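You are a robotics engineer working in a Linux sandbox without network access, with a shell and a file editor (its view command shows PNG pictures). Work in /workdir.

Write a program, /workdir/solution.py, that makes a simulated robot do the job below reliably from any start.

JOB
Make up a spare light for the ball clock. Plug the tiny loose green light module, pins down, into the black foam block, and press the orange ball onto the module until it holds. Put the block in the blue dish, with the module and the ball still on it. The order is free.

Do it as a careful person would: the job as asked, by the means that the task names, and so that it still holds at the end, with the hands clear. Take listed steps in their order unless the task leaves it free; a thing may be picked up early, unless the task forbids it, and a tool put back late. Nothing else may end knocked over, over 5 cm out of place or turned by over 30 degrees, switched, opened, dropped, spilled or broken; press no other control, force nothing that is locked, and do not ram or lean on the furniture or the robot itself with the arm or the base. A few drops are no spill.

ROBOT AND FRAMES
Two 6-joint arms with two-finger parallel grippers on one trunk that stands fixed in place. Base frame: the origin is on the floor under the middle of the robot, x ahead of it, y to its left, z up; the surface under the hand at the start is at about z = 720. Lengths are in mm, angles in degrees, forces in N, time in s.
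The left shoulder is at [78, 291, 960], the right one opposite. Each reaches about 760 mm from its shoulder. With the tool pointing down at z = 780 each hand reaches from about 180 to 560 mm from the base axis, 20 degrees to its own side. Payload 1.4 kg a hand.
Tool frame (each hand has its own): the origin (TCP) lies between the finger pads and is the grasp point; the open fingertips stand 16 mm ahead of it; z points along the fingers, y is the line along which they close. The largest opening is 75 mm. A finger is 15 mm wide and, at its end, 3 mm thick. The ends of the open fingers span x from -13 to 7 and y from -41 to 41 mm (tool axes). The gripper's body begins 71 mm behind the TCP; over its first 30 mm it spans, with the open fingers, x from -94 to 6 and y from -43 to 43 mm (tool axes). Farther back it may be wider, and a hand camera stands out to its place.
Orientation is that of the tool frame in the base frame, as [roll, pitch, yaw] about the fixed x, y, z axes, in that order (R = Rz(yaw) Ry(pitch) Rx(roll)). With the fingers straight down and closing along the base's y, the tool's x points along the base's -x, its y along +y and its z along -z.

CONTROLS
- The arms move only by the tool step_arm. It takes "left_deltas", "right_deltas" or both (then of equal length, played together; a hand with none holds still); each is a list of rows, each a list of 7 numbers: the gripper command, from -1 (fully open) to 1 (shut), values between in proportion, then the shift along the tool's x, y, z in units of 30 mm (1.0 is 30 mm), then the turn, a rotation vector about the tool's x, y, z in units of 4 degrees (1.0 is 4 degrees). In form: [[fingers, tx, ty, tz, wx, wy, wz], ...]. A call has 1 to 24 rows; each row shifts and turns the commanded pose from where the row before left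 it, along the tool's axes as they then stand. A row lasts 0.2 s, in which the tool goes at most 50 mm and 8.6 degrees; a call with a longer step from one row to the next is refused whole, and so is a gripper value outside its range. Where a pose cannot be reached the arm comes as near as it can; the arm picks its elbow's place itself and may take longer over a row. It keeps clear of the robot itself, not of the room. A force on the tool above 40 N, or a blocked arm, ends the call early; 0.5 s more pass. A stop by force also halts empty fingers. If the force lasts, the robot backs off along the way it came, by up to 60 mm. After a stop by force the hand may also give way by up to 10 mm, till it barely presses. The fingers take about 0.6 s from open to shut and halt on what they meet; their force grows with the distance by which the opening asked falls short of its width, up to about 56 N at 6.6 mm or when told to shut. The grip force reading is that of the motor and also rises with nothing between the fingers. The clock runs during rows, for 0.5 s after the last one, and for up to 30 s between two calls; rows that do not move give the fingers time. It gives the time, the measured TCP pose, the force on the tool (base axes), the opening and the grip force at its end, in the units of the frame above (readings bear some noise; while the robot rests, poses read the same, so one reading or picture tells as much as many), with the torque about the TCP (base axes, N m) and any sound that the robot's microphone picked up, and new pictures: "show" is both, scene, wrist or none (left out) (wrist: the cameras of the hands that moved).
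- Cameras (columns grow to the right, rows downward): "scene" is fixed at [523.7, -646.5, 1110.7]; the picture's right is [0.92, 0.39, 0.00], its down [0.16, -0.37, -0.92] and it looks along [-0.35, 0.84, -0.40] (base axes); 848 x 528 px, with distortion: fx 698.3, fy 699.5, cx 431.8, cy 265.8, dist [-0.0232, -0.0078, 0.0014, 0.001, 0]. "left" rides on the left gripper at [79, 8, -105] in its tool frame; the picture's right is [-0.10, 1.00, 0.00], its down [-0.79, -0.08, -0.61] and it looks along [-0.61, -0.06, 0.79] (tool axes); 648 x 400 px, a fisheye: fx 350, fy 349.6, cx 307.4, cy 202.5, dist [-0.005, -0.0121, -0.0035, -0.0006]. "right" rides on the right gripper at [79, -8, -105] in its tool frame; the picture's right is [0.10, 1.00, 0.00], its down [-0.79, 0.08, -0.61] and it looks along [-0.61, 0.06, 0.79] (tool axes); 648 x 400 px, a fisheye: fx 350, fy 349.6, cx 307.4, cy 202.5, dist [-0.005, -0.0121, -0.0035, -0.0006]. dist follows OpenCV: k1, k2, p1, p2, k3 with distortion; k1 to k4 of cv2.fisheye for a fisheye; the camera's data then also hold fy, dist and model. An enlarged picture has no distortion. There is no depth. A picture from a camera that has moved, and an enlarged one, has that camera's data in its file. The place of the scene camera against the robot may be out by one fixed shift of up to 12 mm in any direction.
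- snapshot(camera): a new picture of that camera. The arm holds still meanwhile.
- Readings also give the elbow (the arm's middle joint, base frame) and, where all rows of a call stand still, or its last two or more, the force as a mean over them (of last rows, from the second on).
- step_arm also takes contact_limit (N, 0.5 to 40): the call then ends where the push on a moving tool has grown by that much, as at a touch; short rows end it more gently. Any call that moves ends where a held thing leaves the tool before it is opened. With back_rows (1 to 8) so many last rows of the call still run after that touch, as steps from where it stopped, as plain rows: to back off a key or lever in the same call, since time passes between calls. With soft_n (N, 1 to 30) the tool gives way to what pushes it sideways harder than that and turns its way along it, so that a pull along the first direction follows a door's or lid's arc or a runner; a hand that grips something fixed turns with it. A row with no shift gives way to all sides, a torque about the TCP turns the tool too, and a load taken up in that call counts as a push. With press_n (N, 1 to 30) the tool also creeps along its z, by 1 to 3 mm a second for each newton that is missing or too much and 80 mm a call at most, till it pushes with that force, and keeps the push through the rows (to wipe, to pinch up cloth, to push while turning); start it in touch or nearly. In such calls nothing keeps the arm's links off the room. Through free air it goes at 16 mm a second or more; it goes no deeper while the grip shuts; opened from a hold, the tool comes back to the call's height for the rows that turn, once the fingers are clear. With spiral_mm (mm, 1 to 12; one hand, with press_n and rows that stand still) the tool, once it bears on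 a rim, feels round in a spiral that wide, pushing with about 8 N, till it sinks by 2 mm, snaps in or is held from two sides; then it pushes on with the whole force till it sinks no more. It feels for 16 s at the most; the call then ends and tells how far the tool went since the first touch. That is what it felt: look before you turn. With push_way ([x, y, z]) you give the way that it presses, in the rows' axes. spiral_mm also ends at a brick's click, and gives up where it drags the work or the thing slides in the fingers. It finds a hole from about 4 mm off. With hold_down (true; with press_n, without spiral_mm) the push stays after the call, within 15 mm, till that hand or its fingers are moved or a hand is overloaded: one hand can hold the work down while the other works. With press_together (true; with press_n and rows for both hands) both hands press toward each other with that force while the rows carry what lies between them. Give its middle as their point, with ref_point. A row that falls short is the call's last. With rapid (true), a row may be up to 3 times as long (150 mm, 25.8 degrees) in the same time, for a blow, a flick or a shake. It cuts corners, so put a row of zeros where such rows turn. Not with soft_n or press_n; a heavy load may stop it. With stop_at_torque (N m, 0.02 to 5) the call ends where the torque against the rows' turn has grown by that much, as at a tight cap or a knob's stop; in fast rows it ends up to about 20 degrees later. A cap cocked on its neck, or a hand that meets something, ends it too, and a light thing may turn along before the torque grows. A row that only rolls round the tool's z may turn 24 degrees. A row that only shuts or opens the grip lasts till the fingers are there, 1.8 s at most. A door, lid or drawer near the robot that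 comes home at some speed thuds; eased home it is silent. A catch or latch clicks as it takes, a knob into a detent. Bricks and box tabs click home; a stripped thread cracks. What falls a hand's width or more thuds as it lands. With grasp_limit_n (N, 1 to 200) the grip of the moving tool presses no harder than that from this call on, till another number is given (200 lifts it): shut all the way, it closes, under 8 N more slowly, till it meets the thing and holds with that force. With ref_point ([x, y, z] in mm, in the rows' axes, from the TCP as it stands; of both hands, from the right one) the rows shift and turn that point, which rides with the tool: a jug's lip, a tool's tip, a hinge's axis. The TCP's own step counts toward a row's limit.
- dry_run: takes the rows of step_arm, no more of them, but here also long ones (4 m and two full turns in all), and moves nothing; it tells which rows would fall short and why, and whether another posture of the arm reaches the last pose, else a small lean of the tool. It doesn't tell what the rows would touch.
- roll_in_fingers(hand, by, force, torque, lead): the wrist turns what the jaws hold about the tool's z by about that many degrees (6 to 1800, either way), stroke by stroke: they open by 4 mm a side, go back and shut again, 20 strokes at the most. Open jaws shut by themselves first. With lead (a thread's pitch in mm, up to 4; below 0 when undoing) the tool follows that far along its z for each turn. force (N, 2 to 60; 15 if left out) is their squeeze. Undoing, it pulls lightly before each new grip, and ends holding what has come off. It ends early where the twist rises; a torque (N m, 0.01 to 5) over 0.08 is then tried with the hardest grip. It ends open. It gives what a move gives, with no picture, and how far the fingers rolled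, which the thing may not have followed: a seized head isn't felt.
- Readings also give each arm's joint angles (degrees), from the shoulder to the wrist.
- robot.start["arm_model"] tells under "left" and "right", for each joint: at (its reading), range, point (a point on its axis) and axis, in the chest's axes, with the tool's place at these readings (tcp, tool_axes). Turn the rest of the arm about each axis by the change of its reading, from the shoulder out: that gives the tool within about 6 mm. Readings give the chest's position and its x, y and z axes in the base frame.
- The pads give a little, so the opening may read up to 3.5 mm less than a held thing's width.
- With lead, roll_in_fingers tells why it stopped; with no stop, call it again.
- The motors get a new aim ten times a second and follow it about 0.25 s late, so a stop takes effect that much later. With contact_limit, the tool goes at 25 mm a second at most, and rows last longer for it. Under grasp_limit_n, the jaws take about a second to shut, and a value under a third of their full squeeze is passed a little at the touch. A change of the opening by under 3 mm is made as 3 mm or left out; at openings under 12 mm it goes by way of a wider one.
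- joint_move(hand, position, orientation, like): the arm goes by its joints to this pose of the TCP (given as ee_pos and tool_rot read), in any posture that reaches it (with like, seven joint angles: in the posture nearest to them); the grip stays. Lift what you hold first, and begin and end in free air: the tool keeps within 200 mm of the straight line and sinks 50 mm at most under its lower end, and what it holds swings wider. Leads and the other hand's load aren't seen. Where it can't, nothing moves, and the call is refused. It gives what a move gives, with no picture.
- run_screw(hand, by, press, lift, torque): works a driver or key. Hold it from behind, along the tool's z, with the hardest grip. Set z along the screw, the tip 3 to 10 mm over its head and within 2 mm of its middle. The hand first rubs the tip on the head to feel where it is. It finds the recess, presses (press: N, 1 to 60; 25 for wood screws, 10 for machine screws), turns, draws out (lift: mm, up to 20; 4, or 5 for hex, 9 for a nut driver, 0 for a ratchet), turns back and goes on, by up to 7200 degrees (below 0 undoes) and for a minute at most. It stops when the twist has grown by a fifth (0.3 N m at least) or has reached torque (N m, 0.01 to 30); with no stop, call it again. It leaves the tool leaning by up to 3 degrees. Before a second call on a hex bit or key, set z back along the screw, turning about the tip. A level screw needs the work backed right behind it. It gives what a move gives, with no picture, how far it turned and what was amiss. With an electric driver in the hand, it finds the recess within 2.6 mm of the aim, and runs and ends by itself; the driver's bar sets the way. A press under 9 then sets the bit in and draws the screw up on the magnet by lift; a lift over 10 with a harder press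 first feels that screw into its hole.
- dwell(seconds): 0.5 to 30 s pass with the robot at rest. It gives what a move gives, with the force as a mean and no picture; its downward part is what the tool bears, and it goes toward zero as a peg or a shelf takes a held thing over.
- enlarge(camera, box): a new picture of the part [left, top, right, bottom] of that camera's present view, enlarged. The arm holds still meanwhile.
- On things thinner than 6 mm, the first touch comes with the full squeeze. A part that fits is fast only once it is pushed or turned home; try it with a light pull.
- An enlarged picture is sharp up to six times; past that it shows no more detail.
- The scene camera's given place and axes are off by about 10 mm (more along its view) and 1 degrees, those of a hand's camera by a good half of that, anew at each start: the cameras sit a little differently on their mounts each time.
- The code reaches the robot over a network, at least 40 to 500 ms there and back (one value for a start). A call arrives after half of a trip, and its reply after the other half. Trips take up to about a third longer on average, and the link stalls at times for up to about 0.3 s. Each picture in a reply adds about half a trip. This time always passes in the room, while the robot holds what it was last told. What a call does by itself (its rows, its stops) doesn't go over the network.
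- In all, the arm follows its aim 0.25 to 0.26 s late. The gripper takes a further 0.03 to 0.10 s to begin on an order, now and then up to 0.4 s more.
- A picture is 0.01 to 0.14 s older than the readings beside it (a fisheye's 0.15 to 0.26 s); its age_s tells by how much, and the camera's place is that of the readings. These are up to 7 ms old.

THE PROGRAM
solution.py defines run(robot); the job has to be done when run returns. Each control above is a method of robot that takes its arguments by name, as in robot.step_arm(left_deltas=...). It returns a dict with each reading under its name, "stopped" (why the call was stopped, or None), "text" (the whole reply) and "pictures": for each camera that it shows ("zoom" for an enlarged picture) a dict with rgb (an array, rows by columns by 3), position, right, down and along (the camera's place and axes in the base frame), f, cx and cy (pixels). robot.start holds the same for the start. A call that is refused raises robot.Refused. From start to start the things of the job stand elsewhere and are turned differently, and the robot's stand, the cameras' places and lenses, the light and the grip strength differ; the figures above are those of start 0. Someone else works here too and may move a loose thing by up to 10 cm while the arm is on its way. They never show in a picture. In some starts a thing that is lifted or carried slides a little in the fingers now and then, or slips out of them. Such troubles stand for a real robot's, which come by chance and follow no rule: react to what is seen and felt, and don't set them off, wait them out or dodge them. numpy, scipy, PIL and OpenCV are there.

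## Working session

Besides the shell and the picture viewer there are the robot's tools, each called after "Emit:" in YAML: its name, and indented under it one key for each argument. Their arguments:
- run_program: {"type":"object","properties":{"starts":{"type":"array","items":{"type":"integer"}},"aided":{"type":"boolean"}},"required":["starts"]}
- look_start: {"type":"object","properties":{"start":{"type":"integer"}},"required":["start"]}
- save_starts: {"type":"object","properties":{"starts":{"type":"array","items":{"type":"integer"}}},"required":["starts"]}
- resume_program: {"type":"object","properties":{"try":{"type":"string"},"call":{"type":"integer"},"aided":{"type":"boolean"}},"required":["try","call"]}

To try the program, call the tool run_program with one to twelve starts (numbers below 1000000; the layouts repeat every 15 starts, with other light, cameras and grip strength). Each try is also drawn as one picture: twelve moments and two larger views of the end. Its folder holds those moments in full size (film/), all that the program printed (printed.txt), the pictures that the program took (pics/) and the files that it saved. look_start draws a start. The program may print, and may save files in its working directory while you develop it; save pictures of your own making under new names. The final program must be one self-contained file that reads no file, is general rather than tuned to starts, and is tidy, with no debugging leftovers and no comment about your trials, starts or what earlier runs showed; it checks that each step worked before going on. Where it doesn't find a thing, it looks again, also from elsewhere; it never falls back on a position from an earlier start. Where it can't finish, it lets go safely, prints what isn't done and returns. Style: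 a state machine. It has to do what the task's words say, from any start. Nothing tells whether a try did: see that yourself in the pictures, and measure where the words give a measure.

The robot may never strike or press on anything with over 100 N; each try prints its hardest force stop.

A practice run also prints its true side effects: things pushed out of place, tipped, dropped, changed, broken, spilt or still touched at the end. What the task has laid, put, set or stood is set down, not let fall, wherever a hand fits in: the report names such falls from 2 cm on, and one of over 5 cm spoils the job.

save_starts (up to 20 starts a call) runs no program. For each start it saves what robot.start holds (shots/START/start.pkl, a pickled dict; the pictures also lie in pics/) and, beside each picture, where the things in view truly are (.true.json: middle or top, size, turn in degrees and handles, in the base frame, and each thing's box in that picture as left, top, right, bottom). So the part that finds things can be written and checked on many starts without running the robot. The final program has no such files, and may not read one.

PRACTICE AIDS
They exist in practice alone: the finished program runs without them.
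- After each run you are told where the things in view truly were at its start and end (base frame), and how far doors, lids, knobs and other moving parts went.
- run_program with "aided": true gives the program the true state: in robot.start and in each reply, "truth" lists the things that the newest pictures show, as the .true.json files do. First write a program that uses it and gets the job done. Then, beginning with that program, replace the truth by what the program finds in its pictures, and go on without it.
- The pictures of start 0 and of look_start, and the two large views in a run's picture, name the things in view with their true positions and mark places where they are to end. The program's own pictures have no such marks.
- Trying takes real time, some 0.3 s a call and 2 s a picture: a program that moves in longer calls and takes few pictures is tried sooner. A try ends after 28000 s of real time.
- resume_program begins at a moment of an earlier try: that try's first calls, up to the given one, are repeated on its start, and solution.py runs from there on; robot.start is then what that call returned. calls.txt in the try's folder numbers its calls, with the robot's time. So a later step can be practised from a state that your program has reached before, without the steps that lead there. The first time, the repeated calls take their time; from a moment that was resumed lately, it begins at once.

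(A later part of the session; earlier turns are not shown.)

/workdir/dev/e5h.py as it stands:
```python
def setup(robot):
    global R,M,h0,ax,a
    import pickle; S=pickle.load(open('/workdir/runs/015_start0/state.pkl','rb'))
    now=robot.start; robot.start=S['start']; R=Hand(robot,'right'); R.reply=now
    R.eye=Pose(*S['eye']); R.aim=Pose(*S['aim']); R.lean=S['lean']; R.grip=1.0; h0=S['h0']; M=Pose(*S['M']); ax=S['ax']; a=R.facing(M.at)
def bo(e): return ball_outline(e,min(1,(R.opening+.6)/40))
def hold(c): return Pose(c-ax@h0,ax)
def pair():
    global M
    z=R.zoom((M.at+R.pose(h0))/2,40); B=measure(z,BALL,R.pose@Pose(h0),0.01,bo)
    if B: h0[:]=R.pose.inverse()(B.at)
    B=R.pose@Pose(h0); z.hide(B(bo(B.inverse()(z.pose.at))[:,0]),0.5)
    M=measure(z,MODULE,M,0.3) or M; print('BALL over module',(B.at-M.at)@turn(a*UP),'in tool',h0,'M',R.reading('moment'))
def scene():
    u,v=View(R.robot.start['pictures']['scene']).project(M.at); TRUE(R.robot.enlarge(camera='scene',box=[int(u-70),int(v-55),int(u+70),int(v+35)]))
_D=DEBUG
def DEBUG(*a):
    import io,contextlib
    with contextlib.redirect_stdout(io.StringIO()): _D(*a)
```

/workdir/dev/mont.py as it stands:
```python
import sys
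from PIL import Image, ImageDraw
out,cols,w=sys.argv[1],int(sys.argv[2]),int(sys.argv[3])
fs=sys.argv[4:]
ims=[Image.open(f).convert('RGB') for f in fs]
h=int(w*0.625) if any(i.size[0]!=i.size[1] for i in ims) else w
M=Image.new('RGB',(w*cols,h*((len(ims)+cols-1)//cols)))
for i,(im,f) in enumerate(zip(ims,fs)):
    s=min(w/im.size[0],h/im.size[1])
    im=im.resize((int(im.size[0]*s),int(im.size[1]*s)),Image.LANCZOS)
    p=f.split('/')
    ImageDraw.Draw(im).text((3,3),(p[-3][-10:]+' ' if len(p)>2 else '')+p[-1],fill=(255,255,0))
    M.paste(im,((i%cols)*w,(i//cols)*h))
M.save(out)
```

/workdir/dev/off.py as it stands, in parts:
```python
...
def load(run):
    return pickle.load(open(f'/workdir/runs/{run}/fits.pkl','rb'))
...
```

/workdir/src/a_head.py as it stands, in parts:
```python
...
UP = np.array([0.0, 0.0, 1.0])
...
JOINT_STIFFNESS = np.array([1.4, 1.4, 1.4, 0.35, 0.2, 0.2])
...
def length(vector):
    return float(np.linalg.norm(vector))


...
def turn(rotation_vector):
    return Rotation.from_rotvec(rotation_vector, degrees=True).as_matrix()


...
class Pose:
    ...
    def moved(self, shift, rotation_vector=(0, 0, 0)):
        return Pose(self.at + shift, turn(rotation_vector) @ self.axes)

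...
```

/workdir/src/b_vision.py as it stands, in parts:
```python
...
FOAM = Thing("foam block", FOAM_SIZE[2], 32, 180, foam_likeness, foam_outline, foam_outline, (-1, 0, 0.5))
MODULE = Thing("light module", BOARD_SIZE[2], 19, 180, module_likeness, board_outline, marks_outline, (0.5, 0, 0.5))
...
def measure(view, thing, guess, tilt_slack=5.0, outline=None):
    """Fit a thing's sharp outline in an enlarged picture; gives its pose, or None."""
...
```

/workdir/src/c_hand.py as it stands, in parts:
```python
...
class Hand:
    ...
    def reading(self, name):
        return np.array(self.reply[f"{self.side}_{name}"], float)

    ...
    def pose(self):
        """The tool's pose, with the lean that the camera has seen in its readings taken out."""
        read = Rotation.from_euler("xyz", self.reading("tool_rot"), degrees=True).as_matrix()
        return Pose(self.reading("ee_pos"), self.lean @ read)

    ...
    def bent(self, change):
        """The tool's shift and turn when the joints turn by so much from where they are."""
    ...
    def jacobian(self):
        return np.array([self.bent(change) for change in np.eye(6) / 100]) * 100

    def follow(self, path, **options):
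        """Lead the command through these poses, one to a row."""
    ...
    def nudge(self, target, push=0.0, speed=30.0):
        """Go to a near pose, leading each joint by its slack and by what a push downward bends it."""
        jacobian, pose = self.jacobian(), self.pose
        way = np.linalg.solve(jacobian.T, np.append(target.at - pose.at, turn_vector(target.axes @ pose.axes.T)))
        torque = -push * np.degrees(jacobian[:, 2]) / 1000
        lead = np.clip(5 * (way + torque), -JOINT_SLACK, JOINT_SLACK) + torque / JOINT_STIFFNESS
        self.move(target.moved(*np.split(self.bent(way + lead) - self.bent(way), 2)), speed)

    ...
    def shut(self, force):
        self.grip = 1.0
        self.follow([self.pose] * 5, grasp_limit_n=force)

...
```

Emit:
resume_program:
  try: "015_start0"
  call: 92
  aided: true

```text
start 0: the program ran to its end; ended at 137 s after 34 calls; force stops 0; side effects: ball spare is still touched; picture: runs/017_start0/film.png
truly, at the start (base frame, mm): black foam block middle [396.0, 63.0, 724.0], turned -21.0 degrees; light module from the foam block middle [271.0, 194.0, 724.0], turned 134.0 degrees; blue dish middle [351.0, -160.0, 731.0], turned -145.0 degrees; ping pong ball middle [480.0, -40.0, 740.0], turned -90.0 degrees; tester contact slider middle [497.0, 279.0, 745.0], slid to -0.0 (shut 0.0, open 12.0); cell tester middle [515.0, 310.0, 733.0], turned -90.0 degrees; green carrier board middle [545.0, -355.0, 757.0], turned -86.0 degrees; sleeve offcut middle [622.0, -240.0, 757.0], turned -98.0 degrees; offcut tin middle [635.0, -245.0, 761.0], turned -84.0 degrees; alkaline cell middle [468.0, 440.0, 729.0], turned -90.0 degrees; alkaline cell middle [488.0, 440.0, 729.0], turned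 -90.0 degrees; small cell tray middle [500.0, 440.0, 726.0], turned -90.0 degrees; rechargeable cell middle [508.0, 440.0, 729.0], turned -90.0 degrees; rechargeable cell middle [528.0, 440.0, 729.0], turned -90.0 degrees
truly, at the end (base frame, mm): black foam block middle [398.0, 63.0, 724.0], turned -33.0 degrees; light module from the foam block middle [398.0, 63.0, 732.0], turned 147.0 degrees; blue dish middle [351.0, -160.0, 731.0], turned -145.0 degrees; ping pong ball middle [366.0, 25.0, 740.0], turned -24.0 degrees; tester contact slider middle [497.0, 279.0, 745.0], slid to -0.0 (shut 0.0, open 12.0); cell tester middle [515.0, 310.0, 733.0], turned -90.0 degrees; alkaline cell middle [468.0, 440.0, 729.0], turned -90.0 degrees; alkaline cell middle [488.0, 440.0, 729.0], turned -90.0 degrees; small cell tray middle [500.0, 440.0, 726.0], turned -90.0 degrees; rechargeable cell middle [508.0, 440.0, 729.0], turned -90.0 degrees; rechargeable cell middle [528.0, 440.0, 729.0], turned -90.0 degrees; yellow jumper wire middle [701.0, -6.0, 749.0]; blue jumper wire middle [702.0, -9.0, 753.0]; white jumper wire middle [705.0, -13.0, 756.0]; teal jumper wire middle [714.0, -2.0, 755.0]; white front data wire hour plug middle [724.0, -38.0, 740.0], turned -104.0 degrees
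truly, parts that move: tester contact slider slides from 0 (shut) to 12 (open) mm: -0 at the start, -0 to -0 on the way, -0 at the end
17.0 n4 at[384.3  70.5 765.9] lead[-0.6 -4.1 -7.7] F[-3.4 -4.2  3.3] w38.8 g25.2   
      TRUE ping pong ba [392.0, 58.0, 755.0] -75.0 1 [735.0, 775.0]
BALL over module [-1.7  1.7 24.1] in tool [-1.6  0.   7.2] M [ 0. -0.  0.]
 r t119.3 n5 at[383.8  70.4 765. ] lead[ -8.6 -10.4 -22.5] F[-1.3 -1.9  6.1] w38.8 g25.3   
      TRUE ping pong ba [391.0, 58.0, 755.0] -75.0 1 [735.0, 775.0]
BALL over module [-0.5  1.3 21.1] in tool [-1.5  0.1  7. ] M [-0. -0.  0.]
 r t121.8 n4 at[383.1  70.  764.4] lead[-12.6 -15.1 -32.6] F[1.9 2.6 9.7] w38.8 g27.6   
      TRUE ping pong ba [391.0, 57.0, 755.0] -75.0 1 [735.0, 776.0]
BALL over module [-1.3  1.5 20.7] in tool [-1.5  0.1  6.8] M [-0.  -0.1 -0. ]
 r t123.6 n3 at[382.8  70.  763.9] lead[-15.9 -18.8 -39.1] F[ 1.8  3.7 13. ] w38.8 g27.7   
BALL over module [ 2.3  3.2 18.5] in tool [-1.5  0.   6.8] M [-0.  -0.1  0. ]
 r t125.5 n3 at[382.3  70.  763.2] lead[-18.7 -22.3 -45.3] F[-0.6 -1.2 12.3] w38.8 g28.0   
BALL over module [ 1.9  3.6 17.8] in tool [-1.5  0.1  6.8] M [ 0. -0.  0.]
 r t127.3 n3 at[381.8  70.5 762.6] lead[-21.5 -26.2 -51.6] F[ 0.1 -0.4 13.6] w38.8 g27.5   
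      TRUE ping pong ba [391.0, 57.0, 755.0] -75.0 2 [735.0, 776.0]
BALL over module [ 1.9  4.3 17.3] in tool [-1.5  0.1  6.8] M [-0. -0.  0.]
 r t129.2 n3 at[381.1  70.1 761.7] lead[-24.5 -28.8 -57.4] F[-1.9 -3.  17.2] w38.8 g27.6   
      TRUE ping pong ba [390.0, 57.0, 755.0] -75.0 4 [734.0, 777.0]
BALL over module [ 1.1  4.5 16.4] in tool [-1.5  0.   6.7] M [-0. -0.  0.]
 r t131.1 n3 at[371.3  57.8 749.8] lead[-18.1 -20.4 -52.4] F[-2.7 -2.9 15.6] w38.8 g27.8   
      TRUE black foam b [394.0, 62.0, 724.0] -21.0 2 [719.0, 729.0]
      TRUE light module [394.0, 62.0, 732.0] 159.0 2 [727.0, 736.0]
      TRUE ping pong ba [380.0, 44.0, 747.0] -59.0 57 [712.0, 781.0]
BALL over module [-14.9   3.7   7.5] in tool [-1.7 -0.   3.6] M [-0.  0.  0.]
 r t133.6 n6 at[360.4  42.5 737.3] lead[-19.1 -18.7 -56.2] F[ 2.8  3.1 18.9] w38.6 g27.6   
      TRUE black foam b [398.0, 63.0, 724.0] -33.0 0 [720.0, 728.0]
      TRUE light module [398.0, 63.0, 732.0] 147.0 0 [728.0, 736.0]
      TRUE ping pong ba [369.0, 28.0, 740.0] -32.0 94 [710.0, 769.0]
BALL over module [-46.1  -0.4   9.9] in tool [-0.8 -0.  -1.2] M [-0.1 -0.   0. ]
 r t136.2 n6 at[357.1  39.4 734.3] lead[-26.9 -30.3 -69.3] F[ 0.2  0.6 23.2] w38.4 g26.2   
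      TRUE ping pong ba [366.0, 25.0, 740.0] -24.0 106 [708.0, 771.0]
BALL over module [-50.4   0.   10.3] in tool [-0.1 -0.1 -2.6] M [-0.1  0.1  0. ]
```

```bash
cd /workdir && head -36 runs/017_start0/printed.txt | cut -c1-110 | sed 's/      TRUE//'; ls runs/017_start0/pics/*.png | wc -l; cd runs/017_start0;  python ../../dev/mont.py ../../dev/a.png 3 450 fit_004.jpg fit_008.jpg fit_016.jpg
```

```text
 r t104.0 n5 at[386.2  72.  773.5] lead[ 0.8  0.5 -0.4] F[-2.1 -2.5 -0.2] w38.8 g25.3 {'grasp_limit_n': 30}  
 black foam b [394.0, 60.0, 724.0] -21.0 0 [720.0, 728.0]
 light module [394.0, 60.0, 732.0] 159.0 0 [728.0, 736.0]
 blue dish [351.0, -160.0, 731.0] -145.0 0 [720.0, 742.0]
 ping pong ba [393.0, 60.0, 762.0] -75.0 1 [742.0, 782.0]
 r t105.2 n3 at[386.9  72.  770.7] lead[-0.1 -2.7 -6.9] F[-3.  -3.7  0.6] w38.8 g25.4   
 ping pong ba [393.0, 60.0, 760.0] -75.0 1 [740.0, 780.0]
 r t106.4 n3 at[386.2  73.3 772.8] lead[ 1.   0.2 -1.5] F[-2.7 -3.4  0.2] w38.8 g25.4   
 ping pong ba [394.0, 61.0, 761.0] -75.0 1 [741.0, 781.0]
BALL over module [-0.3  0.4 30.2] in tool [-1.7  0.   7.2] M [ 0. -0.  0.]
 r t108.1 n3 at[385.5  72.9 767.4] lead[ 0.1 -2.  -4.5] F[0.3 0.4 0.4] w38.8 g25.4   
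 ping pong ba [393.0, 60.0, 756.0] -75.0 1 [736.0, 776.0]
 r t109.3 n3 at[385.8  71.7 768.3] lead[3.7 1.4 4.5] F[-1.7 -2.7 -0.4] w38.8 g25.7   
BALL over module [ 0.7  1.3 21.9] in tool [-1.5  0.1  7. ] M [ 0.  0. -0.]
 r t110.9 n2 at[385.5  70.8 767.6] lead[ 2.8 -0.4  6.9] F[ 4.1  5.3 -0.3] w38.8 g25.0   
 ping pong ba [392.0, 59.0, 756.0] -75.0 1 [735.0, 776.0]
 r t111.9 n2 at[385.2  69.  768. ] lead[3.4 1.2 7.1] F[ 4.5  5.6 -0.6] w38.8 g25.7   
 ping pong ba [391.0, 57.0, 756.0] -75.0 1 [736.0, 776.0]
BALL over module [-1.7 -0.1 21.6] in tool [-1.5  0.   7. ] M [-0.  0.  0.]
 r t113.7 n3 at[384.4  71.  767. ] lead[ 0.2 -0.3  0.4] F[-1.4 -1.2  0.4] w38.8 g26.2   
 ping pong ba [392.0, 58.0, 756.0] -75.0 1 [736.0, 776.0]
 r t115.0 n3 at[388.6  71.9 771.6] lead[ 1.2 -1.4  0.9] F[ 6.4  7.7 -0.6] w38.8 g25.9   
 ping pong ba [394.0, 61.0, 760.0] -75.0 0 [740.0, 780.0]
BALL over module [-0.7  0.4 29. ] in tool [-1.7  0.   7.2] M [-0.   0.1 -0. ]
 r t117.0 n4 at[384.3  70.5 765.9] lead[-0.6 -4.1 -7.7] F[-3.4 -4.2  3.3] w38.8 g25.2   
 ping pong ba [392.0, 58.0, 755.0] -75.0 1 [735.0, 775.0]
BALL over module [-1.7  1.7 24.1] in tool [-1.6  0.   7.2] M [ 0. -0.  0.]
 r t119.3 n5 at[383.8  70.4 765. ] lead[ -8.6 -10.4 -22.5] F[-1.3 -1.9  6.1] w38.8 g25.3   
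 ping pong ba [391.0, 58.0, 755.0] -75.0 1 [735.0, 775.0]
BALL over module [-0.5  1.3 21.1] in tool [-1.5  0.1  7. ] M [-0. -0.  0.]
 r t121.8 n4 at[383.1  70.  764.4] lead[-12.6 -15.1 -32.6] F[1.9 2.6 9.7] w38.8 g27.6   
 ping pong ba [391.0, 57.0, 755.0] -75.0 1 [735.0, 776.0]
BALL over module [-1.3  1.5 20.7] in tool [-1.5  0.1  6.8] M [-0.  -0.1 -0. ]
 r t123.6 n3 at[382.8  70.  763.9] lead[-15.9 -18.8 -39.1] F[ 1.8  3.7 13. ] w38.8 g27.7   
BALL over module [ 2.3  3.2 18.5] in tool [-1.5  0.   6.8] M [-0.  -0.1  0. ]
 r t125.5 n3 at[382.3  70.  763.2] lead[-18.7 -22.3 -45.3] F[-0.6 -1.2 12.3] w38.8 g28.0   
15
```

View /workdir/dev/a.png

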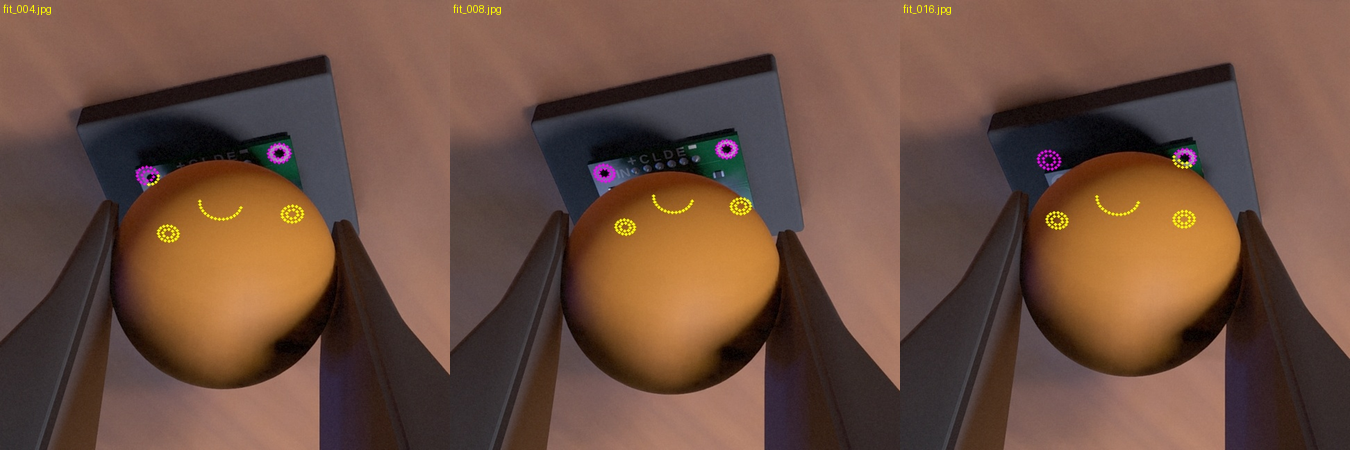

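```bash
cd /workdir && python - <<'EOF'
s=open('dev/e5h.py').read()
s=s.replace("""    M=measure(z,MODULE,M,0.3) or M; print('BALL over module',(B.at-M.at)@turn(a*UP),'in tool',h0,'M',R.reading('moment'))""",
"""    F=measure(z,FOAM,M.moved(-3*UP),0.3); M=F.moved(3*UP) if F else M; off=(B.at-M.at)@turn(a*UP); print('BALL over module',off,'in tool',h0); return off""")
open('dev/e5h.py','w').write(s)
EOF
cat > dev/e5.py <<'EOF'
def run(robot):
    setup(robot)
    R.shut(30); pair()
    for i in range(10):
        R.nudge(hold(M.at+21*UP)); off=pair()
        if off[2]<23.2 and length(off[:2])<1.5: break
        R.nudge(hold(M.at+27*UP))
    for n in (2,5,8,10,12,14,16,18,21,24):
        R.nudge(R.pose,n); off=pair()
        if R.sounds or length(off[:2])>4: break
    R.nudge(R.pose); pair(); R.nudge(R.pose.moved(15*UP)); scene()
EOF
cat src/a_head.py dev/dbg.py src/b_vision.py src/c_hand.py dev/e5h.py dev/e5.py > solution.py
```

```text
(no output)
```

Emit:
resume_program:
  try: "015_start0"
  call: 92
  aided: true

```text
start 0: the program ran to its end; ended at 129 s after 26 calls; force stops 0; side effects: ball spare is still touched; picture: runs/018_start0/film.png
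truly, at the start (base frame, mm): black foam block middle [396.0, 63.0, 724.0], turned -21.0 degrees; light module from the foam block middle [271.0, 194.0, 724.0], turned 134.0 degrees; blue dish middle [351.0, -160.0, 731.0], turned -145.0 degrees; ping pong ball middle [480.0, -40.0, 740.0], turned -90.0 degrees; tester contact slider middle [497.0, 279.0, 745.0], slid to -0.0 (shut 0.0, open 12.0); cell tester middle [515.0, 310.0, 733.0], turned -90.0 degrees; green carrier board middle [545.0, -355.0, 757.0], turned -86.0 degrees; sleeve offcut middle [622.0, -240.0, 757.0], turned -98.0 degrees; offcut tin middle [635.0, -245.0, 761.0], turned -84.0 degrees; alkaline cell middle [468.0, 440.0, 729.0], turned -90.0 degrees; alkaline cell middle [488.0, 440.0, 729.0], turned -90.0 degrees; small cell tray middle [500.0, 440.0, 726.0], turned -90.0 degrees; rechargeable cell middle [508.0, 440.0, 729.0], turned -90.0 degrees; rechargeable cell middle [528.0, 440.0, 729.0], turned -90.0 degrees
truly, at the end (base frame, mm): black foam block middle [391.0, 59.0, 724.0], turned -21.0 degrees; light module from the foam block middle [391.0, 59.0, 732.0], turned 159.0 degrees; blue dish middle [351.0, -160.0, 731.0], turned -145.0 degrees; ping pong ball middle [385.0, 53.0, 764.0], turned -72.0 degrees; tester contact slider middle [497.0, 279.0, 745.0], slid to -0.0 (shut 0.0, open 12.0); cell tester middle [515.0, 310.0, 733.0], turned -90.0 degrees; alkaline cell middle [468.0, 440.0, 729.0], turned -90.0 degrees; alkaline cell middle [488.0, 440.0, 729.0], turned -90.0 degrees; small cell tray middle [500.0, 440.0, 726.0], turned -90.0 degrees; rechargeable cell middle [508.0, 440.0, 729.0], turned -90.0 degrees; rechargeable cell middle [528.0, 440.0, 729.0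], turned -90.0 degrees; yellow jumper wire middle [701.0, -6.0, 749.0]; blue jumper wire middle [702.0, -9.0, 753.0]; white jumper wire middle [705.0, -13.0, 756.0]; teal jumper wire middle [714.0, -2.0, 755.0]; yellow front clock wire hour plug middle [725.0, -33.0, 740.0], turned -104.0 degrees
truly, parts that move: tester contact slider slides from 0 (shut) to 12 (open) mm: -0 at the start, -0 to -0 on the way, -0 at the end
] lead[ -7.9 -10.6 -22.3] F[-6.4 -8.6  6.2] w38.8 g25.7   
      TRUE black foam b [393.0, 60.0, 723.0] -21.0 0 [719.0, 728.0]
      TRUE light module [393.0, 60.0, 731.0] 159.0 0 [728.0, 735.0]
BALL over module [-1.1  0.5 21.7] in tool [-1.5  0.   7. ]
 r t111.5 n4 at[383.5  72.1 761.4] lead[-13.2 -15.5 -32.6] F[-4.1 -5.1  9.9] w38.8 g25.5   
BALL over module [-1.1  0.5 21.8] in tool [-1.4  0.   6.8]
 r t113.2 n3 at[383.1  72.3 761. ] lead[-16.  -19.3 -39.5] F[-1.4 -1.2 12.3] w38.8 g25.8   
BALL over module [-1.1  0.5 21.7] in tool [-1.4  0.   6.8]
 r t114.9 n3 at[382.8  72.2 760.6] lead[-19.1 -22.4 -45.9] F[-1.5 -1.2 13.5] w38.8 g26.0   
      TRUE black foam b [393.0, 59.0, 723.0] -21.0 0 [719.0, 727.0]
      TRUE light module [393.0, 59.0, 731.0] 159.0 0 [727.0, 735.0]
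      TRUE ping pong ba [392.0, 59.0, 752.0] -75.0 1 [732.0, 773.0]
BALL over module [-0.9  0.5 21.7] in tool [-1.5  0.1  6.9]
 r t116.6 n3 at[382.5  72.1 760.1] lead[-22.  -25.9 -52.2] F[-1.7 -2.1 15.4] w38.8 g25.4   
      TRUE ping pong ba [392.0, 59.0, 752.0] -75.0 2 [732.0, 773.0]
BALL over module [-1.   0.5 21.8] in tool [-1.3  0.   6.8]
 r t118.8 n3 at[381.8  71.  759.1] lead[-24.4 -28.2 -57.7] F[ 0.3  0.  16.9] w38.8 g28.0   
      TRUE black foam b [392.0, 59.0, 723.0] -21.0 0 [719.0, 727.0]
      TRUE light module [392.0, 59.0, 731.0] 159.0 0 [727.0, 735.0]
      TRUE ping pong ba [391.0, 58.0, 752.0] -75.0 1 [732.0, 772.0]
BALL over module [-1.5  0.5 21.6] in tool [-1.4  0.   6.8]
 r t120.6 n3 at[381.   70.8 759. ] lead[-27.2 -32.3 -64.5] F[-2.  -1.7 18.2] w38.8 g27.7   
      TRUE black foam b [392.0, 59.0, 724.0] -21.0 0 [720.0, 728.0]
      TRUE light module [392.0, 59.0, 732.0] 159.0 0 [728.0, 736.0]
      TRUE ping pong ba [391.0, 57.0, 753.0] -75.0 1 [733.0, 773.0]
BALL over module [-1.5  0.5 21.6] in tool [-1.5  0.   6.7]
 r t122.2 n3 at[376.1  65.8 754.1] lead[-27.6 -32.6 -68.6] F[-2.5 -3.2 21.3] w38.8 g28.1   
      TRUE ping pong ba [386.0, 52.0, 751.0] -72.0 23 [722.0, 780.0]
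BALL over module [-4.   1.7 19.7] in tool [-1.5 -0.   4.6]
 r t126.3 n15 at[378.1  65.9 758.8] lead[-2.  -0.1 -4.7] F[-4.2 -5.6  1. ] w38.6 g27.6   
BALL over module [-4.4  1.6 19.9] in tool [-1.5 -0.1  4.5]
 r t128.8 n6 at[378.3  66.5 773.3] lead[1.8 1.7 6.8] F[ 8.3  9.3 -2.3] w38.6 g27.1   
      TRUE black foam b [391.0, 59.0, 724.0] -21.0 0 [720.0, 728.0]
      TRUE light module [391.0, 59.0, 732.0] 159.0 0 [728.0, 736.0]
      TRUE ping pong ba [385.0, 53.0, 764.0] -72.0 22 [735.0, 793.0]
```

```bash
cd /workdir && python - <<'EOF'
import json,glob
seen={}
for f in glob.glob('shots/*/pics/*.true.json')+glob.glob('shots/*/*.true.json'):
    d=json.load(open(f))
    for o in (d if isinstance(d,list) else d.get('things') or d.get('truth') or []):
        k=(o['name'],o['centre'][0]>690)
        if any(w in o['name'] for w in ('ball','module','bread','foam')) and k not in seen: seen[k]=o
for o in seen.values(): print(o)
EOF
head -20 runs/018_start0/printed.txt | cut -c1-120
```

```text
{'name': 'black foam block', 'centre': [461.0, -111.0, 724.0], 'size': [50.0, 40.0, 8.0], 'yaw': -136.0, 'tilt': 0, 'foot_top_z': [720.0, 728.0], 'box': [294, 442, 356, 485]}
{'name': 'light module from the foam block', 'centre': [327.0, 45.0, 724.0], 'size': [31.0, 20.0, 8.0], 'yaw': 171.0, 'tilt': 0, 'foot_top_z': [720.0, 728.0], 'box': [515, 409, 545, 429]}
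{'name': 'ping pong ball', 'centre': [530.0, -90.0, 740.0], 'size': [40.0, 40.0, 40.0], 'yaw': -90.0, 'tilt': 0, 'foot_top_z': [720.0, 760.0], 'box': [281, 474, 334, 529]}
{'name': 'red timekeeper module', 'centre': [732.0, -122.0, 734.0], 'size': [21.0, 20.0, 5.0], 'yaw': -104.0, 'tilt': 0, 'foot_top_z': [732.0, 736.0]}
{'name': 'ping pong ball', 'centre': [742.0, -89.0, 755.0], 'size': [40.0, 40.0, 40.0], 'yaw': -104.0, 'tilt': 0, 'foot_top_z': [735.0, 775.0]}
 r t104.0 n5 at[386.2  72.  773.5] lead[ 0.8  0.5 -0.4] F[-2.1 -2.5 -0.2] w38.8 g25.3 {'grasp_limit_n': 30}  
      TRUE black foam b [394.0, 60.0, 724.0] -21.0 0 [720.0, 728.0]
      TRUE light module [394.0, 60.0, 732.0] 159.0 0 [728.0, 736.0]
      TRUE blue dish [351.0, -160.0, 731.0] -145.0 0 [720.0, 742.0]
      TRUE ping pong ba [393.0, 60.0, 762.0] -75.0 1 [742.0, 782.0]
BALL over module [-0.9  0.7 30.4] in tool [-1.8  0.   7.3]
 r t106.0 n4 at[386.3  70.9 763.9] lead[ 0.3 -2.5 -6.3] F[-5.1 -4.3  1.6] w38.8 g25.8   
      TRUE ping pong ba [393.0, 59.0, 753.0] -75.0 1 [733.0, 773.0]
BALL over module [-1.1  0.6 21.9] in tool [-1.4  0.   6.8]
 r t107.7 n3 at[384.9  72.3 763.4] lead[ -3.5  -7.  -12.8] F[1.5 0.5 3.2] w38.8 g25.0   
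      TRUE ping pong ba [392.0, 59.0, 753.0] -75.0 1 [733.0, 773.0]
BALL over module [-1.1  0.6 21.7] in tool [-1.5  0.   7. ]
 r t109.6 n4 at[383.7  72.3 762.2] lead[ -7.9 -10.6 -22.3] F[-6.4 -8.6  6.2] w38.8 g25.7   
      TRUE black foam b [393.0, 60.0, 723.0] -21.0 0 [719.0, 728.0]
      TRUE light module [393.0, 60.0, 731.0] 159.0 0 [728.0, 735.0]
BALL over module [-1.1  0.5 21.7] in tool [-1.5  0.   7. ]
 r t111.5 n4 at[383.5  72.1 761.4] lead[-13.2 -15.5 -32.6] F[-4.1 -5.1  9.9] w38.8 g25.5   
BALL over module [-1.1  0.5 21.8] in tool [-1.4  0.   6.8]
 r t113.2 n3 at[383.1  72.3 761. ] lead[-16.  -19.3 -39.5] F[-1.4 -1.2 12.3] w38.8 g25.8   
BALL over module [-1.1  0.5 21.7] in tool [-1.4  0.   6.8]
```

```bash
cd /workdir && cat > dev/e5.py <<'EOF'
def run(robot):
    setup(robot)
    R.shut(40); pair()
    for i in range(40):
        R.nudge(hold(M.at+21.5*UP),1.0); print('LAND',end=' '); off=pair()
        if off[2]<22.6 and length(off[:2])<0.6 and not R.sounds:
            for n in (6,11,15):
                R.nudge(R.pose,n); print('PRESS',n,end=' '); off=pair()
                if R.sounds or length(off[:2])>1: break
        if R.sounds: break
        R.nudge(hold(M.at+26*UP))
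    R.nudge(R.pose); pair(); R.nudge(R.pose.moved(15*UP)); scene()
EOF
cat src/a_head.py dev/dbg.py src/b_vision.py src/c_hand.py dev/e5h.py dev/e5.py > solution.py
```

```text
(no output)
```

Emit:
resume_program:
  try: "015_start0"
  call: 92
  aided: true

```text
start 0: the program ran to its end; ended at 263 s after 132 calls; force stops 0; side effects: ball spare is still touched; picture: runs/019_start0/film.png
truly, at the start (base frame, mm): black foam block middle [396.0, 63.0, 724.0], turned -21.0 degrees; light module from the foam block middle [271.0, 194.0, 724.0], turned 134.0 degrees; blue dish middle [351.0, -160.0, 731.0], turned -145.0 degrees; ping pong ball middle [480.0, -40.0, 740.0], turned -90.0 degrees; tester contact slider middle [497.0, 279.0, 745.0], slid to -0.0 (shut 0.0, open 12.0); cell tester middle [515.0, 310.0, 733.0], turned -90.0 degrees; green carrier board middle [545.0, -355.0, 757.0], turned -86.0 degrees; sleeve offcut middle [622.0, -240.0, 757.0], turned -98.0 degrees; offcut tin middle [635.0, -245.0, 761.0], turned -84.0 degrees; alkaline cell middle [468.0, 440.0, 729.0], turned -90.0 degrees; alkaline cell middle [488.0, 440.0, 729.0], turned -90.0 degrees; small cell tray middle [500.0, 440.0, 726.0], turned -90.0 degrees; rechargeable cell middle [508.0, 440.0, 729.0], turned -90.0 degrees; rechargeable cell middle [528.0, 440.0, 729.0], turned -90.0 degrees
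truly, at the end (base frame, mm): black foam block middle [367.0, 37.0, 724.0], turned -23.0 degrees; light module from the foam block middle [367.0, 37.0, 732.0], turned 157.0 degrees; blue dish middle [351.0, -160.0, 731.0], turned -145.0 degrees; ping pong ball middle [366.0, 37.0, 765.0], turned -75.0 degrees; tester contact slider middle [497.0, 279.0, 745.0], slid to -0.0 (shut 0.0, open 12.0); cell tester middle [515.0, 310.0, 733.0], turned -90.0 degrees; alkaline cell middle [468.0, 440.0, 729.0], turned -90.0 degrees; alkaline cell middle [488.0, 440.0, 729.0], turned -90.0 degrees; small cell tray middle [500.0, 440.0, 726.0], turned -90.0 degrees; rechargeable cell middle [508.0, 440.0, 729.0], turned -90.0 degrees; rechargeable cell middle [528.0, 440.0, 729.0], turned -90.0 degrees; yellow jumper wire middle [701.0, -6.0, 749.0]; blue jumper wire middle [702.0, -9.0, 753.0]; white jumper wire middle [705.0, -13.0, 756.0]; teal jumper wire middle [714.0, -2.0, 755.0]; sponge middle [500.0, 555.0, 736.0]
truly, parts that move: tester contact slider slides from 0 (shut) to 12 (open) mm: -0 at the start, -0 to -0 on the way, -0 at the end
 -75.0 0 [733.0, 773.0]
 r t246.6 n5 at[361.6  53.3 763. ] lead[-2.5 -2.9 -9.4] F[-2.7 -4.   3.5] w38.6 g30.6   
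      TRUE ping pong ba [370.0, 40.0, 753.0] -75.0 1 [733.0, 773.0]
LAND BALL over module [-1.1  0.6 21.8] in tool [-1.3  0.1  6.8]
 r t248.7 n5 at[363.4  52.3 765.4] lead[1.7 1.2 6.6] F[ 3.9  4.5 -1.5] w38.6 g29.9   
      TRUE ping pong ba [370.0, 40.0, 754.0] -75.0 0 [734.0, 774.0]
 r t250.2 n5 at[361.   53.2 763.1] lead[-3.2 -2.4 -9.6] F[-3.4 -3.1  2.9] w38.6 g30.4   
      TRUE ping pong ba [369.0, 40.0, 753.0] -75.0 0 [733.0, 773.0]
LAND BALL over module [-1.3  0.6 21.9] in tool [-1.4  0.1  6.8]
 r t252.3 n5 at[361.7  51.4 765.4] lead[3.  2.2 6.6] F[ 0.7  2.7 -0.9] w38.6 g30.7   
      TRUE black foam b [369.0, 40.0, 724.0] -23.0 0 [720.0, 728.0]
      TRUE light module [369.0, 40.0, 732.0] 158.0 0 [728.0, 736.0]
      TRUE ping pong ba [368.0, 39.0, 754.0] -75.0 1 [734.0, 774.0]
 r t253.8 n5 at[360.7  53.1 763.1] lead[-3.4 -2.2 -9.5] F[-3.3 -5.   3.2] w38.6 g30.8   
      TRUE black foam b [370.0, 40.0, 724.0] -23.0 0 [720.0, 728.0]
      TRUE light module [370.0, 40.0, 732.0] 158.0 0 [728.0, 736.0]
      TRUE ping pong ba [369.0, 40.0, 753.0] -75.0 1 [733.0, 773.0]
LAND BALL over module [-0.5  0.4 21.9] in tool [-1.3  0.1  6.7]
 r t255.9 n5 at[361.8  51.7 764.9] lead[1.8 1.3 7.1] F[ 3.2  4.1 -0.7] w38.6 g30.3   
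      TRUE black foam b [369.0, 40.0, 724.0] -23.0 0 [720.0, 728.0]
      TRUE light module [369.0, 40.0, 732.0] 158.0 0 [728.0, 736.0]
      TRUE ping pong ba [368.0, 39.0, 753.0] -75.0 0 [733.0, 773.0]
 r t257.5 n5 at[359.7  52.6 763.2] lead[-2.9 -2.8 -9.5] F[0.7 0.1 3.3] w38.6 g30.2   
      TRUE ping pong ba [368.0, 39.0, 753.0] -75.0 1 [733.0, 773.0]
LAND BALL over module [-1.3  0.6 21.8] in tool [-1.3  0.1  6.7]
 r t259.5 n5 at[359.7  50.6 764.9] lead[3.2 2.7 7.3] F[-0.7 -0.5 -1.5] w38.6 g31.0   
      TRUE black foam b [368.0, 39.0, 724.0] -23.0 0 [720.0, 728.0]
      TRUE light module [368.0, 39.0, 732.0] 158.0 0 [728.0, 736.0]
      TRUE ping pong ba [367.0, 38.0, 754.0] -75.0 1 [733.0, 774.0]
 r t260.6 n3 at[359.3  50.9 764.7] lead[ 0.4 -0.3  0.2] F[0.9 1.3 0. ] w38.6 g31.0   
BALL over module [-1.2  0.5 22.6] in tool [-1.4  0.1  6.9]
 r t262.6 n5 at[358.8  50.  776.5] lead[2.5 3.2 9.2] F[ 0.3  0.7 -1.8] w38.6 g30.6   
      TRUE black foam b [367.0, 37.0, 724.0] -23.0 0 [720.0, 728.0]
      TRUE light module [367.0, 37.0, 732.0] 157.0 0 [728.0, 736.0]
      TRUE ping pong ba [366.0, 37.0, 765.0] -75.0 1 [745.0, 786.0]
```

```bash
cd /workdir && grep -E "LAND|PRESS|heard" runs/019_start0/printed.txt | sed 's/BALL over module//; s/in tool.*//' | cut -c1-130 | paste - - - 
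```

```text
LAND  [-1.   0.6 21.7] 	LAND  [-0.2  0.4 21.7] 	PRESS 6  [-0.1  0.4 21.7] 
PRESS 11  [-0.   0.3 21.7] 	PRESS 15  [ 0.   0.3 21.7] 	LAND  [-0.6  0.5 21.7] 
LAND  [ 0.4  0.6 21.7] 	LAND  [-1.2  0.7 21.8] 	LAND  [-0.3  0.6 21.7] 
LAND  [-0.7  0.7 21.8] 	LAND  [-0.1  0.6 21.8] 	LAND  [-1.   0.6 21.8] 
LAND  [ 0.6  0.9 21.6] 	LAND  [-1.1  1.  21.7] 	LAND  [-0.3  0.9 21.7] 
LAND  [-0.1  0.8 21.8] 	LAND  [-1.   0.9 21.8] 	LAND  [ 1.3  0.7 21.7] 
LAND  [-0.8  1.  21.8] 	LAND  [ 0.4  0.8 21.7] 	LAND  [-0.4  0.8 21.8] 
LAND  [-0.2  0.8 21.8] 	LAND  [-0.3  0.8 21.8] 	LAND  [-0.5  0.8 21.8] 
LAND  [-1.1  1.  21.8] 	LAND  [-1.2  0.9 22.1] 	LAND  [-1.2  1.  21.9] 
LAND  [ 0.4  0.7 21.8] 	LAND  [-0.4  0.8 21.8] 	LAND  [-0.3  0.8 21.8] 
LAND  [ 0.6  0.8 21.7] 	LAND  [-0.3  1.2 21.9] 	LAND  [-0.   1.1 21.8] 
LAND  [-0.8  1.1 21.8] 	LAND  [-1.1  1.  21.9] 	LAND  [-1.1  0.9 21.8] 
LAND  [-0.9  0.9 21.8] 	LAND  [-0.6  0.7 21.9] 	LAND  [-0.8  0.7 21.8] 
LAND  [-1.1  0.6 21.8] 	LAND  [-1.3  0.6 21.9] 	LAND  [-0.5  0.4 21.9] 
LAND  [-1.3  0.6 21.8] 		
```

```bash
cd /workdir && cat > dev/e5.py <<'EOF'
def run(robot):
    setup(robot)
    R.shut(40); pair()
    for i in range(20):
        R.nudge(hold(M.at+21.5*UP+turn(a*UP)@[0.8,-0.5,0]),1.0); print('LAND',end=' '); off=pair()
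        if off[2]<22.6 and length(off[:2])<0.6: break
        R.nudge(hold(M.at+31*UP))
    for n in (14,18,22,26,30):
        p=R.pose; J=R.jacobian(); lead=-np.degrees(J[:,2])/1000/JOINT_STIFFNESS
        R.follow([p.moved(*np.split(R.bent(lead*k*n),2)) for k in (.4,.7,1,1,.7,.4,.15)]); print('PULSE',n,end=' '); off=pair()
        if R.sounds or length(off[:2])>2: break
    R.nudge(R.pose); pair(); R.nudge(R.pose.moved(15*UP)); scene()
EOF
cat src/a_head.py dev/dbg.py src/b_vision.py src/c_hand.py dev/e5h.py dev/e5.py > solution.py
```

```text
(no output)
```

Emit:
resume_program:
  try: "015_start0"
  call: 92
  aided: true

```text
start 0: the program ran to its end; ended at 151 s after 40 calls; force stops 0; side effects: ball spare is still touched; picture: runs/020_start0/film.png
truly, at the start (base frame, mm): black foam block middle [396.0, 63.0, 724.0], turned -21.0 degrees; light module from the foam block middle [271.0, 194.0, 724.0], turned 134.0 degrees; blue dish middle [351.0, -160.0, 731.0], turned -145.0 degrees; ping pong ball middle [480.0, -40.0, 740.0], turned -90.0 degrees; tester contact slider middle [497.0, 279.0, 745.0], slid to -0.0 (shut 0.0, open 12.0); cell tester middle [515.0, 310.0, 733.0], turned -90.0 degrees; green carrier board middle [545.0, -355.0, 757.0], turned -86.0 degrees; sleeve offcut middle [622.0, -240.0, 757.0], turned -98.0 degrees; offcut tin middle [635.0, -245.0, 761.0], turned -84.0 degrees; alkaline cell middle [468.0, 440.0, 729.0], turned -90.0 degrees; alkaline cell middle [488.0, 440.0, 729.0], turned -90.0 degrees; small cell tray middle [500.0, 440.0, 726.0], turned -90.0 degrees; rechargeable cell middle [508.0, 440.0, 729.0], turned -90.0 degrees; rechargeable cell middle [528.0, 440.0, 729.0],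 turned -90.0 degrees
truly, at the end (base frame, mm): black foam block middle [382.0, 40.0, 735.0], turned -21.0 degrees; light module from the foam block middle [382.0, 40.0, 743.0], turned 159.0 degrees; blue dish middle [351.0, -160.0, 731.0], turned -145.0 degrees; ping pong ball middle [382.0, 41.0, 762.0], turned -75.0 degrees; tester contact slider middle [497.0, 279.0, 745.0], slid to -0.0 (shut 0.0, open 12.0); cell tester middle [515.0, 310.0, 733.0], turned -90.0 degrees; alkaline cell middle [468.0, 440.0, 729.0], turned -90.0 degrees; alkaline cell middle [488.0, 440.0, 729.0], turned -90.0 degrees; small cell tray middle [500.0, 440.0, 726.0], turned -90.0 degrees; rechargeable cell middle [508.0, 440.0, 729.0], turned -90.0 degrees; rechargeable cell middle [528.0, 440.0, 729.0], turned -90.0 degrees; yellow jumper wire middle [701.0, -6.0, 749.0]; blue jumper wire middle [702.0, -9.0, 753.0]; white jumper wire middle [705.0, -13.0, 756.0]; teal jumper wire middle [714.0, -2.0, 755.0]; white front data wire hour plug middle [724.0, -38.0, 740.0], turned -104.0 degrees
truly, parts that move: tester contact slider slides from 0 (shut) to 12 (open) mm: -0 at the start, -0 to -0 on the way, -0 at the end
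  
      TRUE black foam b [383.0, 44.0, 724.0] -21.0 1 [720.0, 728.0]
      TRUE light module [383.0, 44.0, 732.0] 159.0 1 [728.0, 736.0]
      TRUE ping pong ba [383.0, 44.0, 752.0] -75.0 1 [731.0, 772.0]
LAND BALL over module [ 0.9  0.4 19.8] in tool [-1.5  0.1  7.1]
 r t139.5 n6 at[376.6  54.  769.6] lead[1.6 1.1 8.4] F[ 2.9  3.4 -2.4] w38.8 g30.8   
      TRUE black foam b [382.0, 42.0, 730.0] -21.0 1 [726.0, 735.0]
      TRUE light module [382.0, 42.0, 738.0] 159.0 1 [734.0, 743.0]
      TRUE ping pong ba [382.0, 42.0, 758.0] -75.0 1 [738.0, 778.0]
 r t141.3 n6 at[376.6  53.4 761.6] lead[-1.9 -3.2 -7.4] F[ 0.  -0.2  2. ] w38.8 g30.8   
      TRUE black foam b [382.0, 42.0, 724.0] -21.0 1 [720.0, 728.0]
      TRUE light module [382.0, 42.0, 732.0] 159.0 1 [728.0, 736.0]
      TRUE ping pong ba [383.0, 42.0, 751.0] -75.0 1 [731.0, 771.0]
LAND BALL over module [ 0.5  0.4 20. ] in tool [-1.4  0.   7. ]
 r t143.3 n5 at[375.   51.6 768.9] lead[3.5 1.2 8.6] F[ 3.4  4.4 -2.2] w38.8 g30.8   
      TRUE black foam b [381.0, 40.0, 730.0] -21.0 1 [726.0, 734.0]
      TRUE light module [381.0, 40.0, 738.0] 159.0 1 [734.0, 742.0]
      TRUE ping pong ba [381.0, 40.0, 757.0] -75.0 1 [737.0, 778.0]
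 r t145.0 n6 at[375.6  51.8 761.4] lead[-0.7 -3.8 -7.6] F[-2.4 -0.3  2. ] w38.8 g30.3   
      TRUE black foam b [382.0, 40.0, 724.0] -21.0 0 [720.0, 728.0]
      TRUE light module [382.0, 40.0, 732.0] 159.0 1 [728.0, 736.0]
      TRUE ping pong ba [382.0, 41.0, 751.0] -75.0 1 [731.0, 771.0]
LAND BALL over module [ 0.4  0.3 20. ] in tool [-1.5  0.   7. ]
 r t147.4 n7 at[375.   51.9 761.5] lead[-2.3 -3.3 -6.8] F[-4.8 -5.1  2.5] w38.8 g30.9   
      TRUE black foam b [381.0, 40.0, 724.0] -21.0 1 [720.0, 728.0]
      TRUE ping pong ba [382.0, 40.0, 751.0] -75.0 1 [731.0, 771.0]
PULSE 14 BALL over module [ 0.5  0.3 20.1] in tool [-1.3  0.   6.8]
 r t148.9 n3 at[376.2  53.7 762.8] lead[-1.2 -1.8 -1.3] F[0.3 0.5 0.1] w38.8 g30.5   
      TRUE black foam b [383.0, 41.0, 725.0] -21.0 1 [720.0, 729.0]
      TRUE light module [383.0, 41.0, 733.0] 159.0 1 [729.0, 737.0]
      TRUE ping pong ba [383.0, 42.0, 752.0] -75.0 1 [732.0, 772.0]
BALL over module [ 1.   0.5 19.9] in tool [-1.5  0.   7. ]
 r t150.9 n5 at[375.4  52.8 773.8] lead[ 2.8  3.2 10.2] F[ 0.1  0.2 -2.3] w38.8 g30.7   
      TRUE black foam b [382.0, 40.0, 735.0] -21.0 1 [730.0, 739.0]
      TRUE light module [382.0, 40.0, 743.0] 159.0 1 [739.0, 747.0]
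      TRUE ping pong ba [382.0, 41.0, 762.0] -75.0 1 [742.0, 783.0]
```

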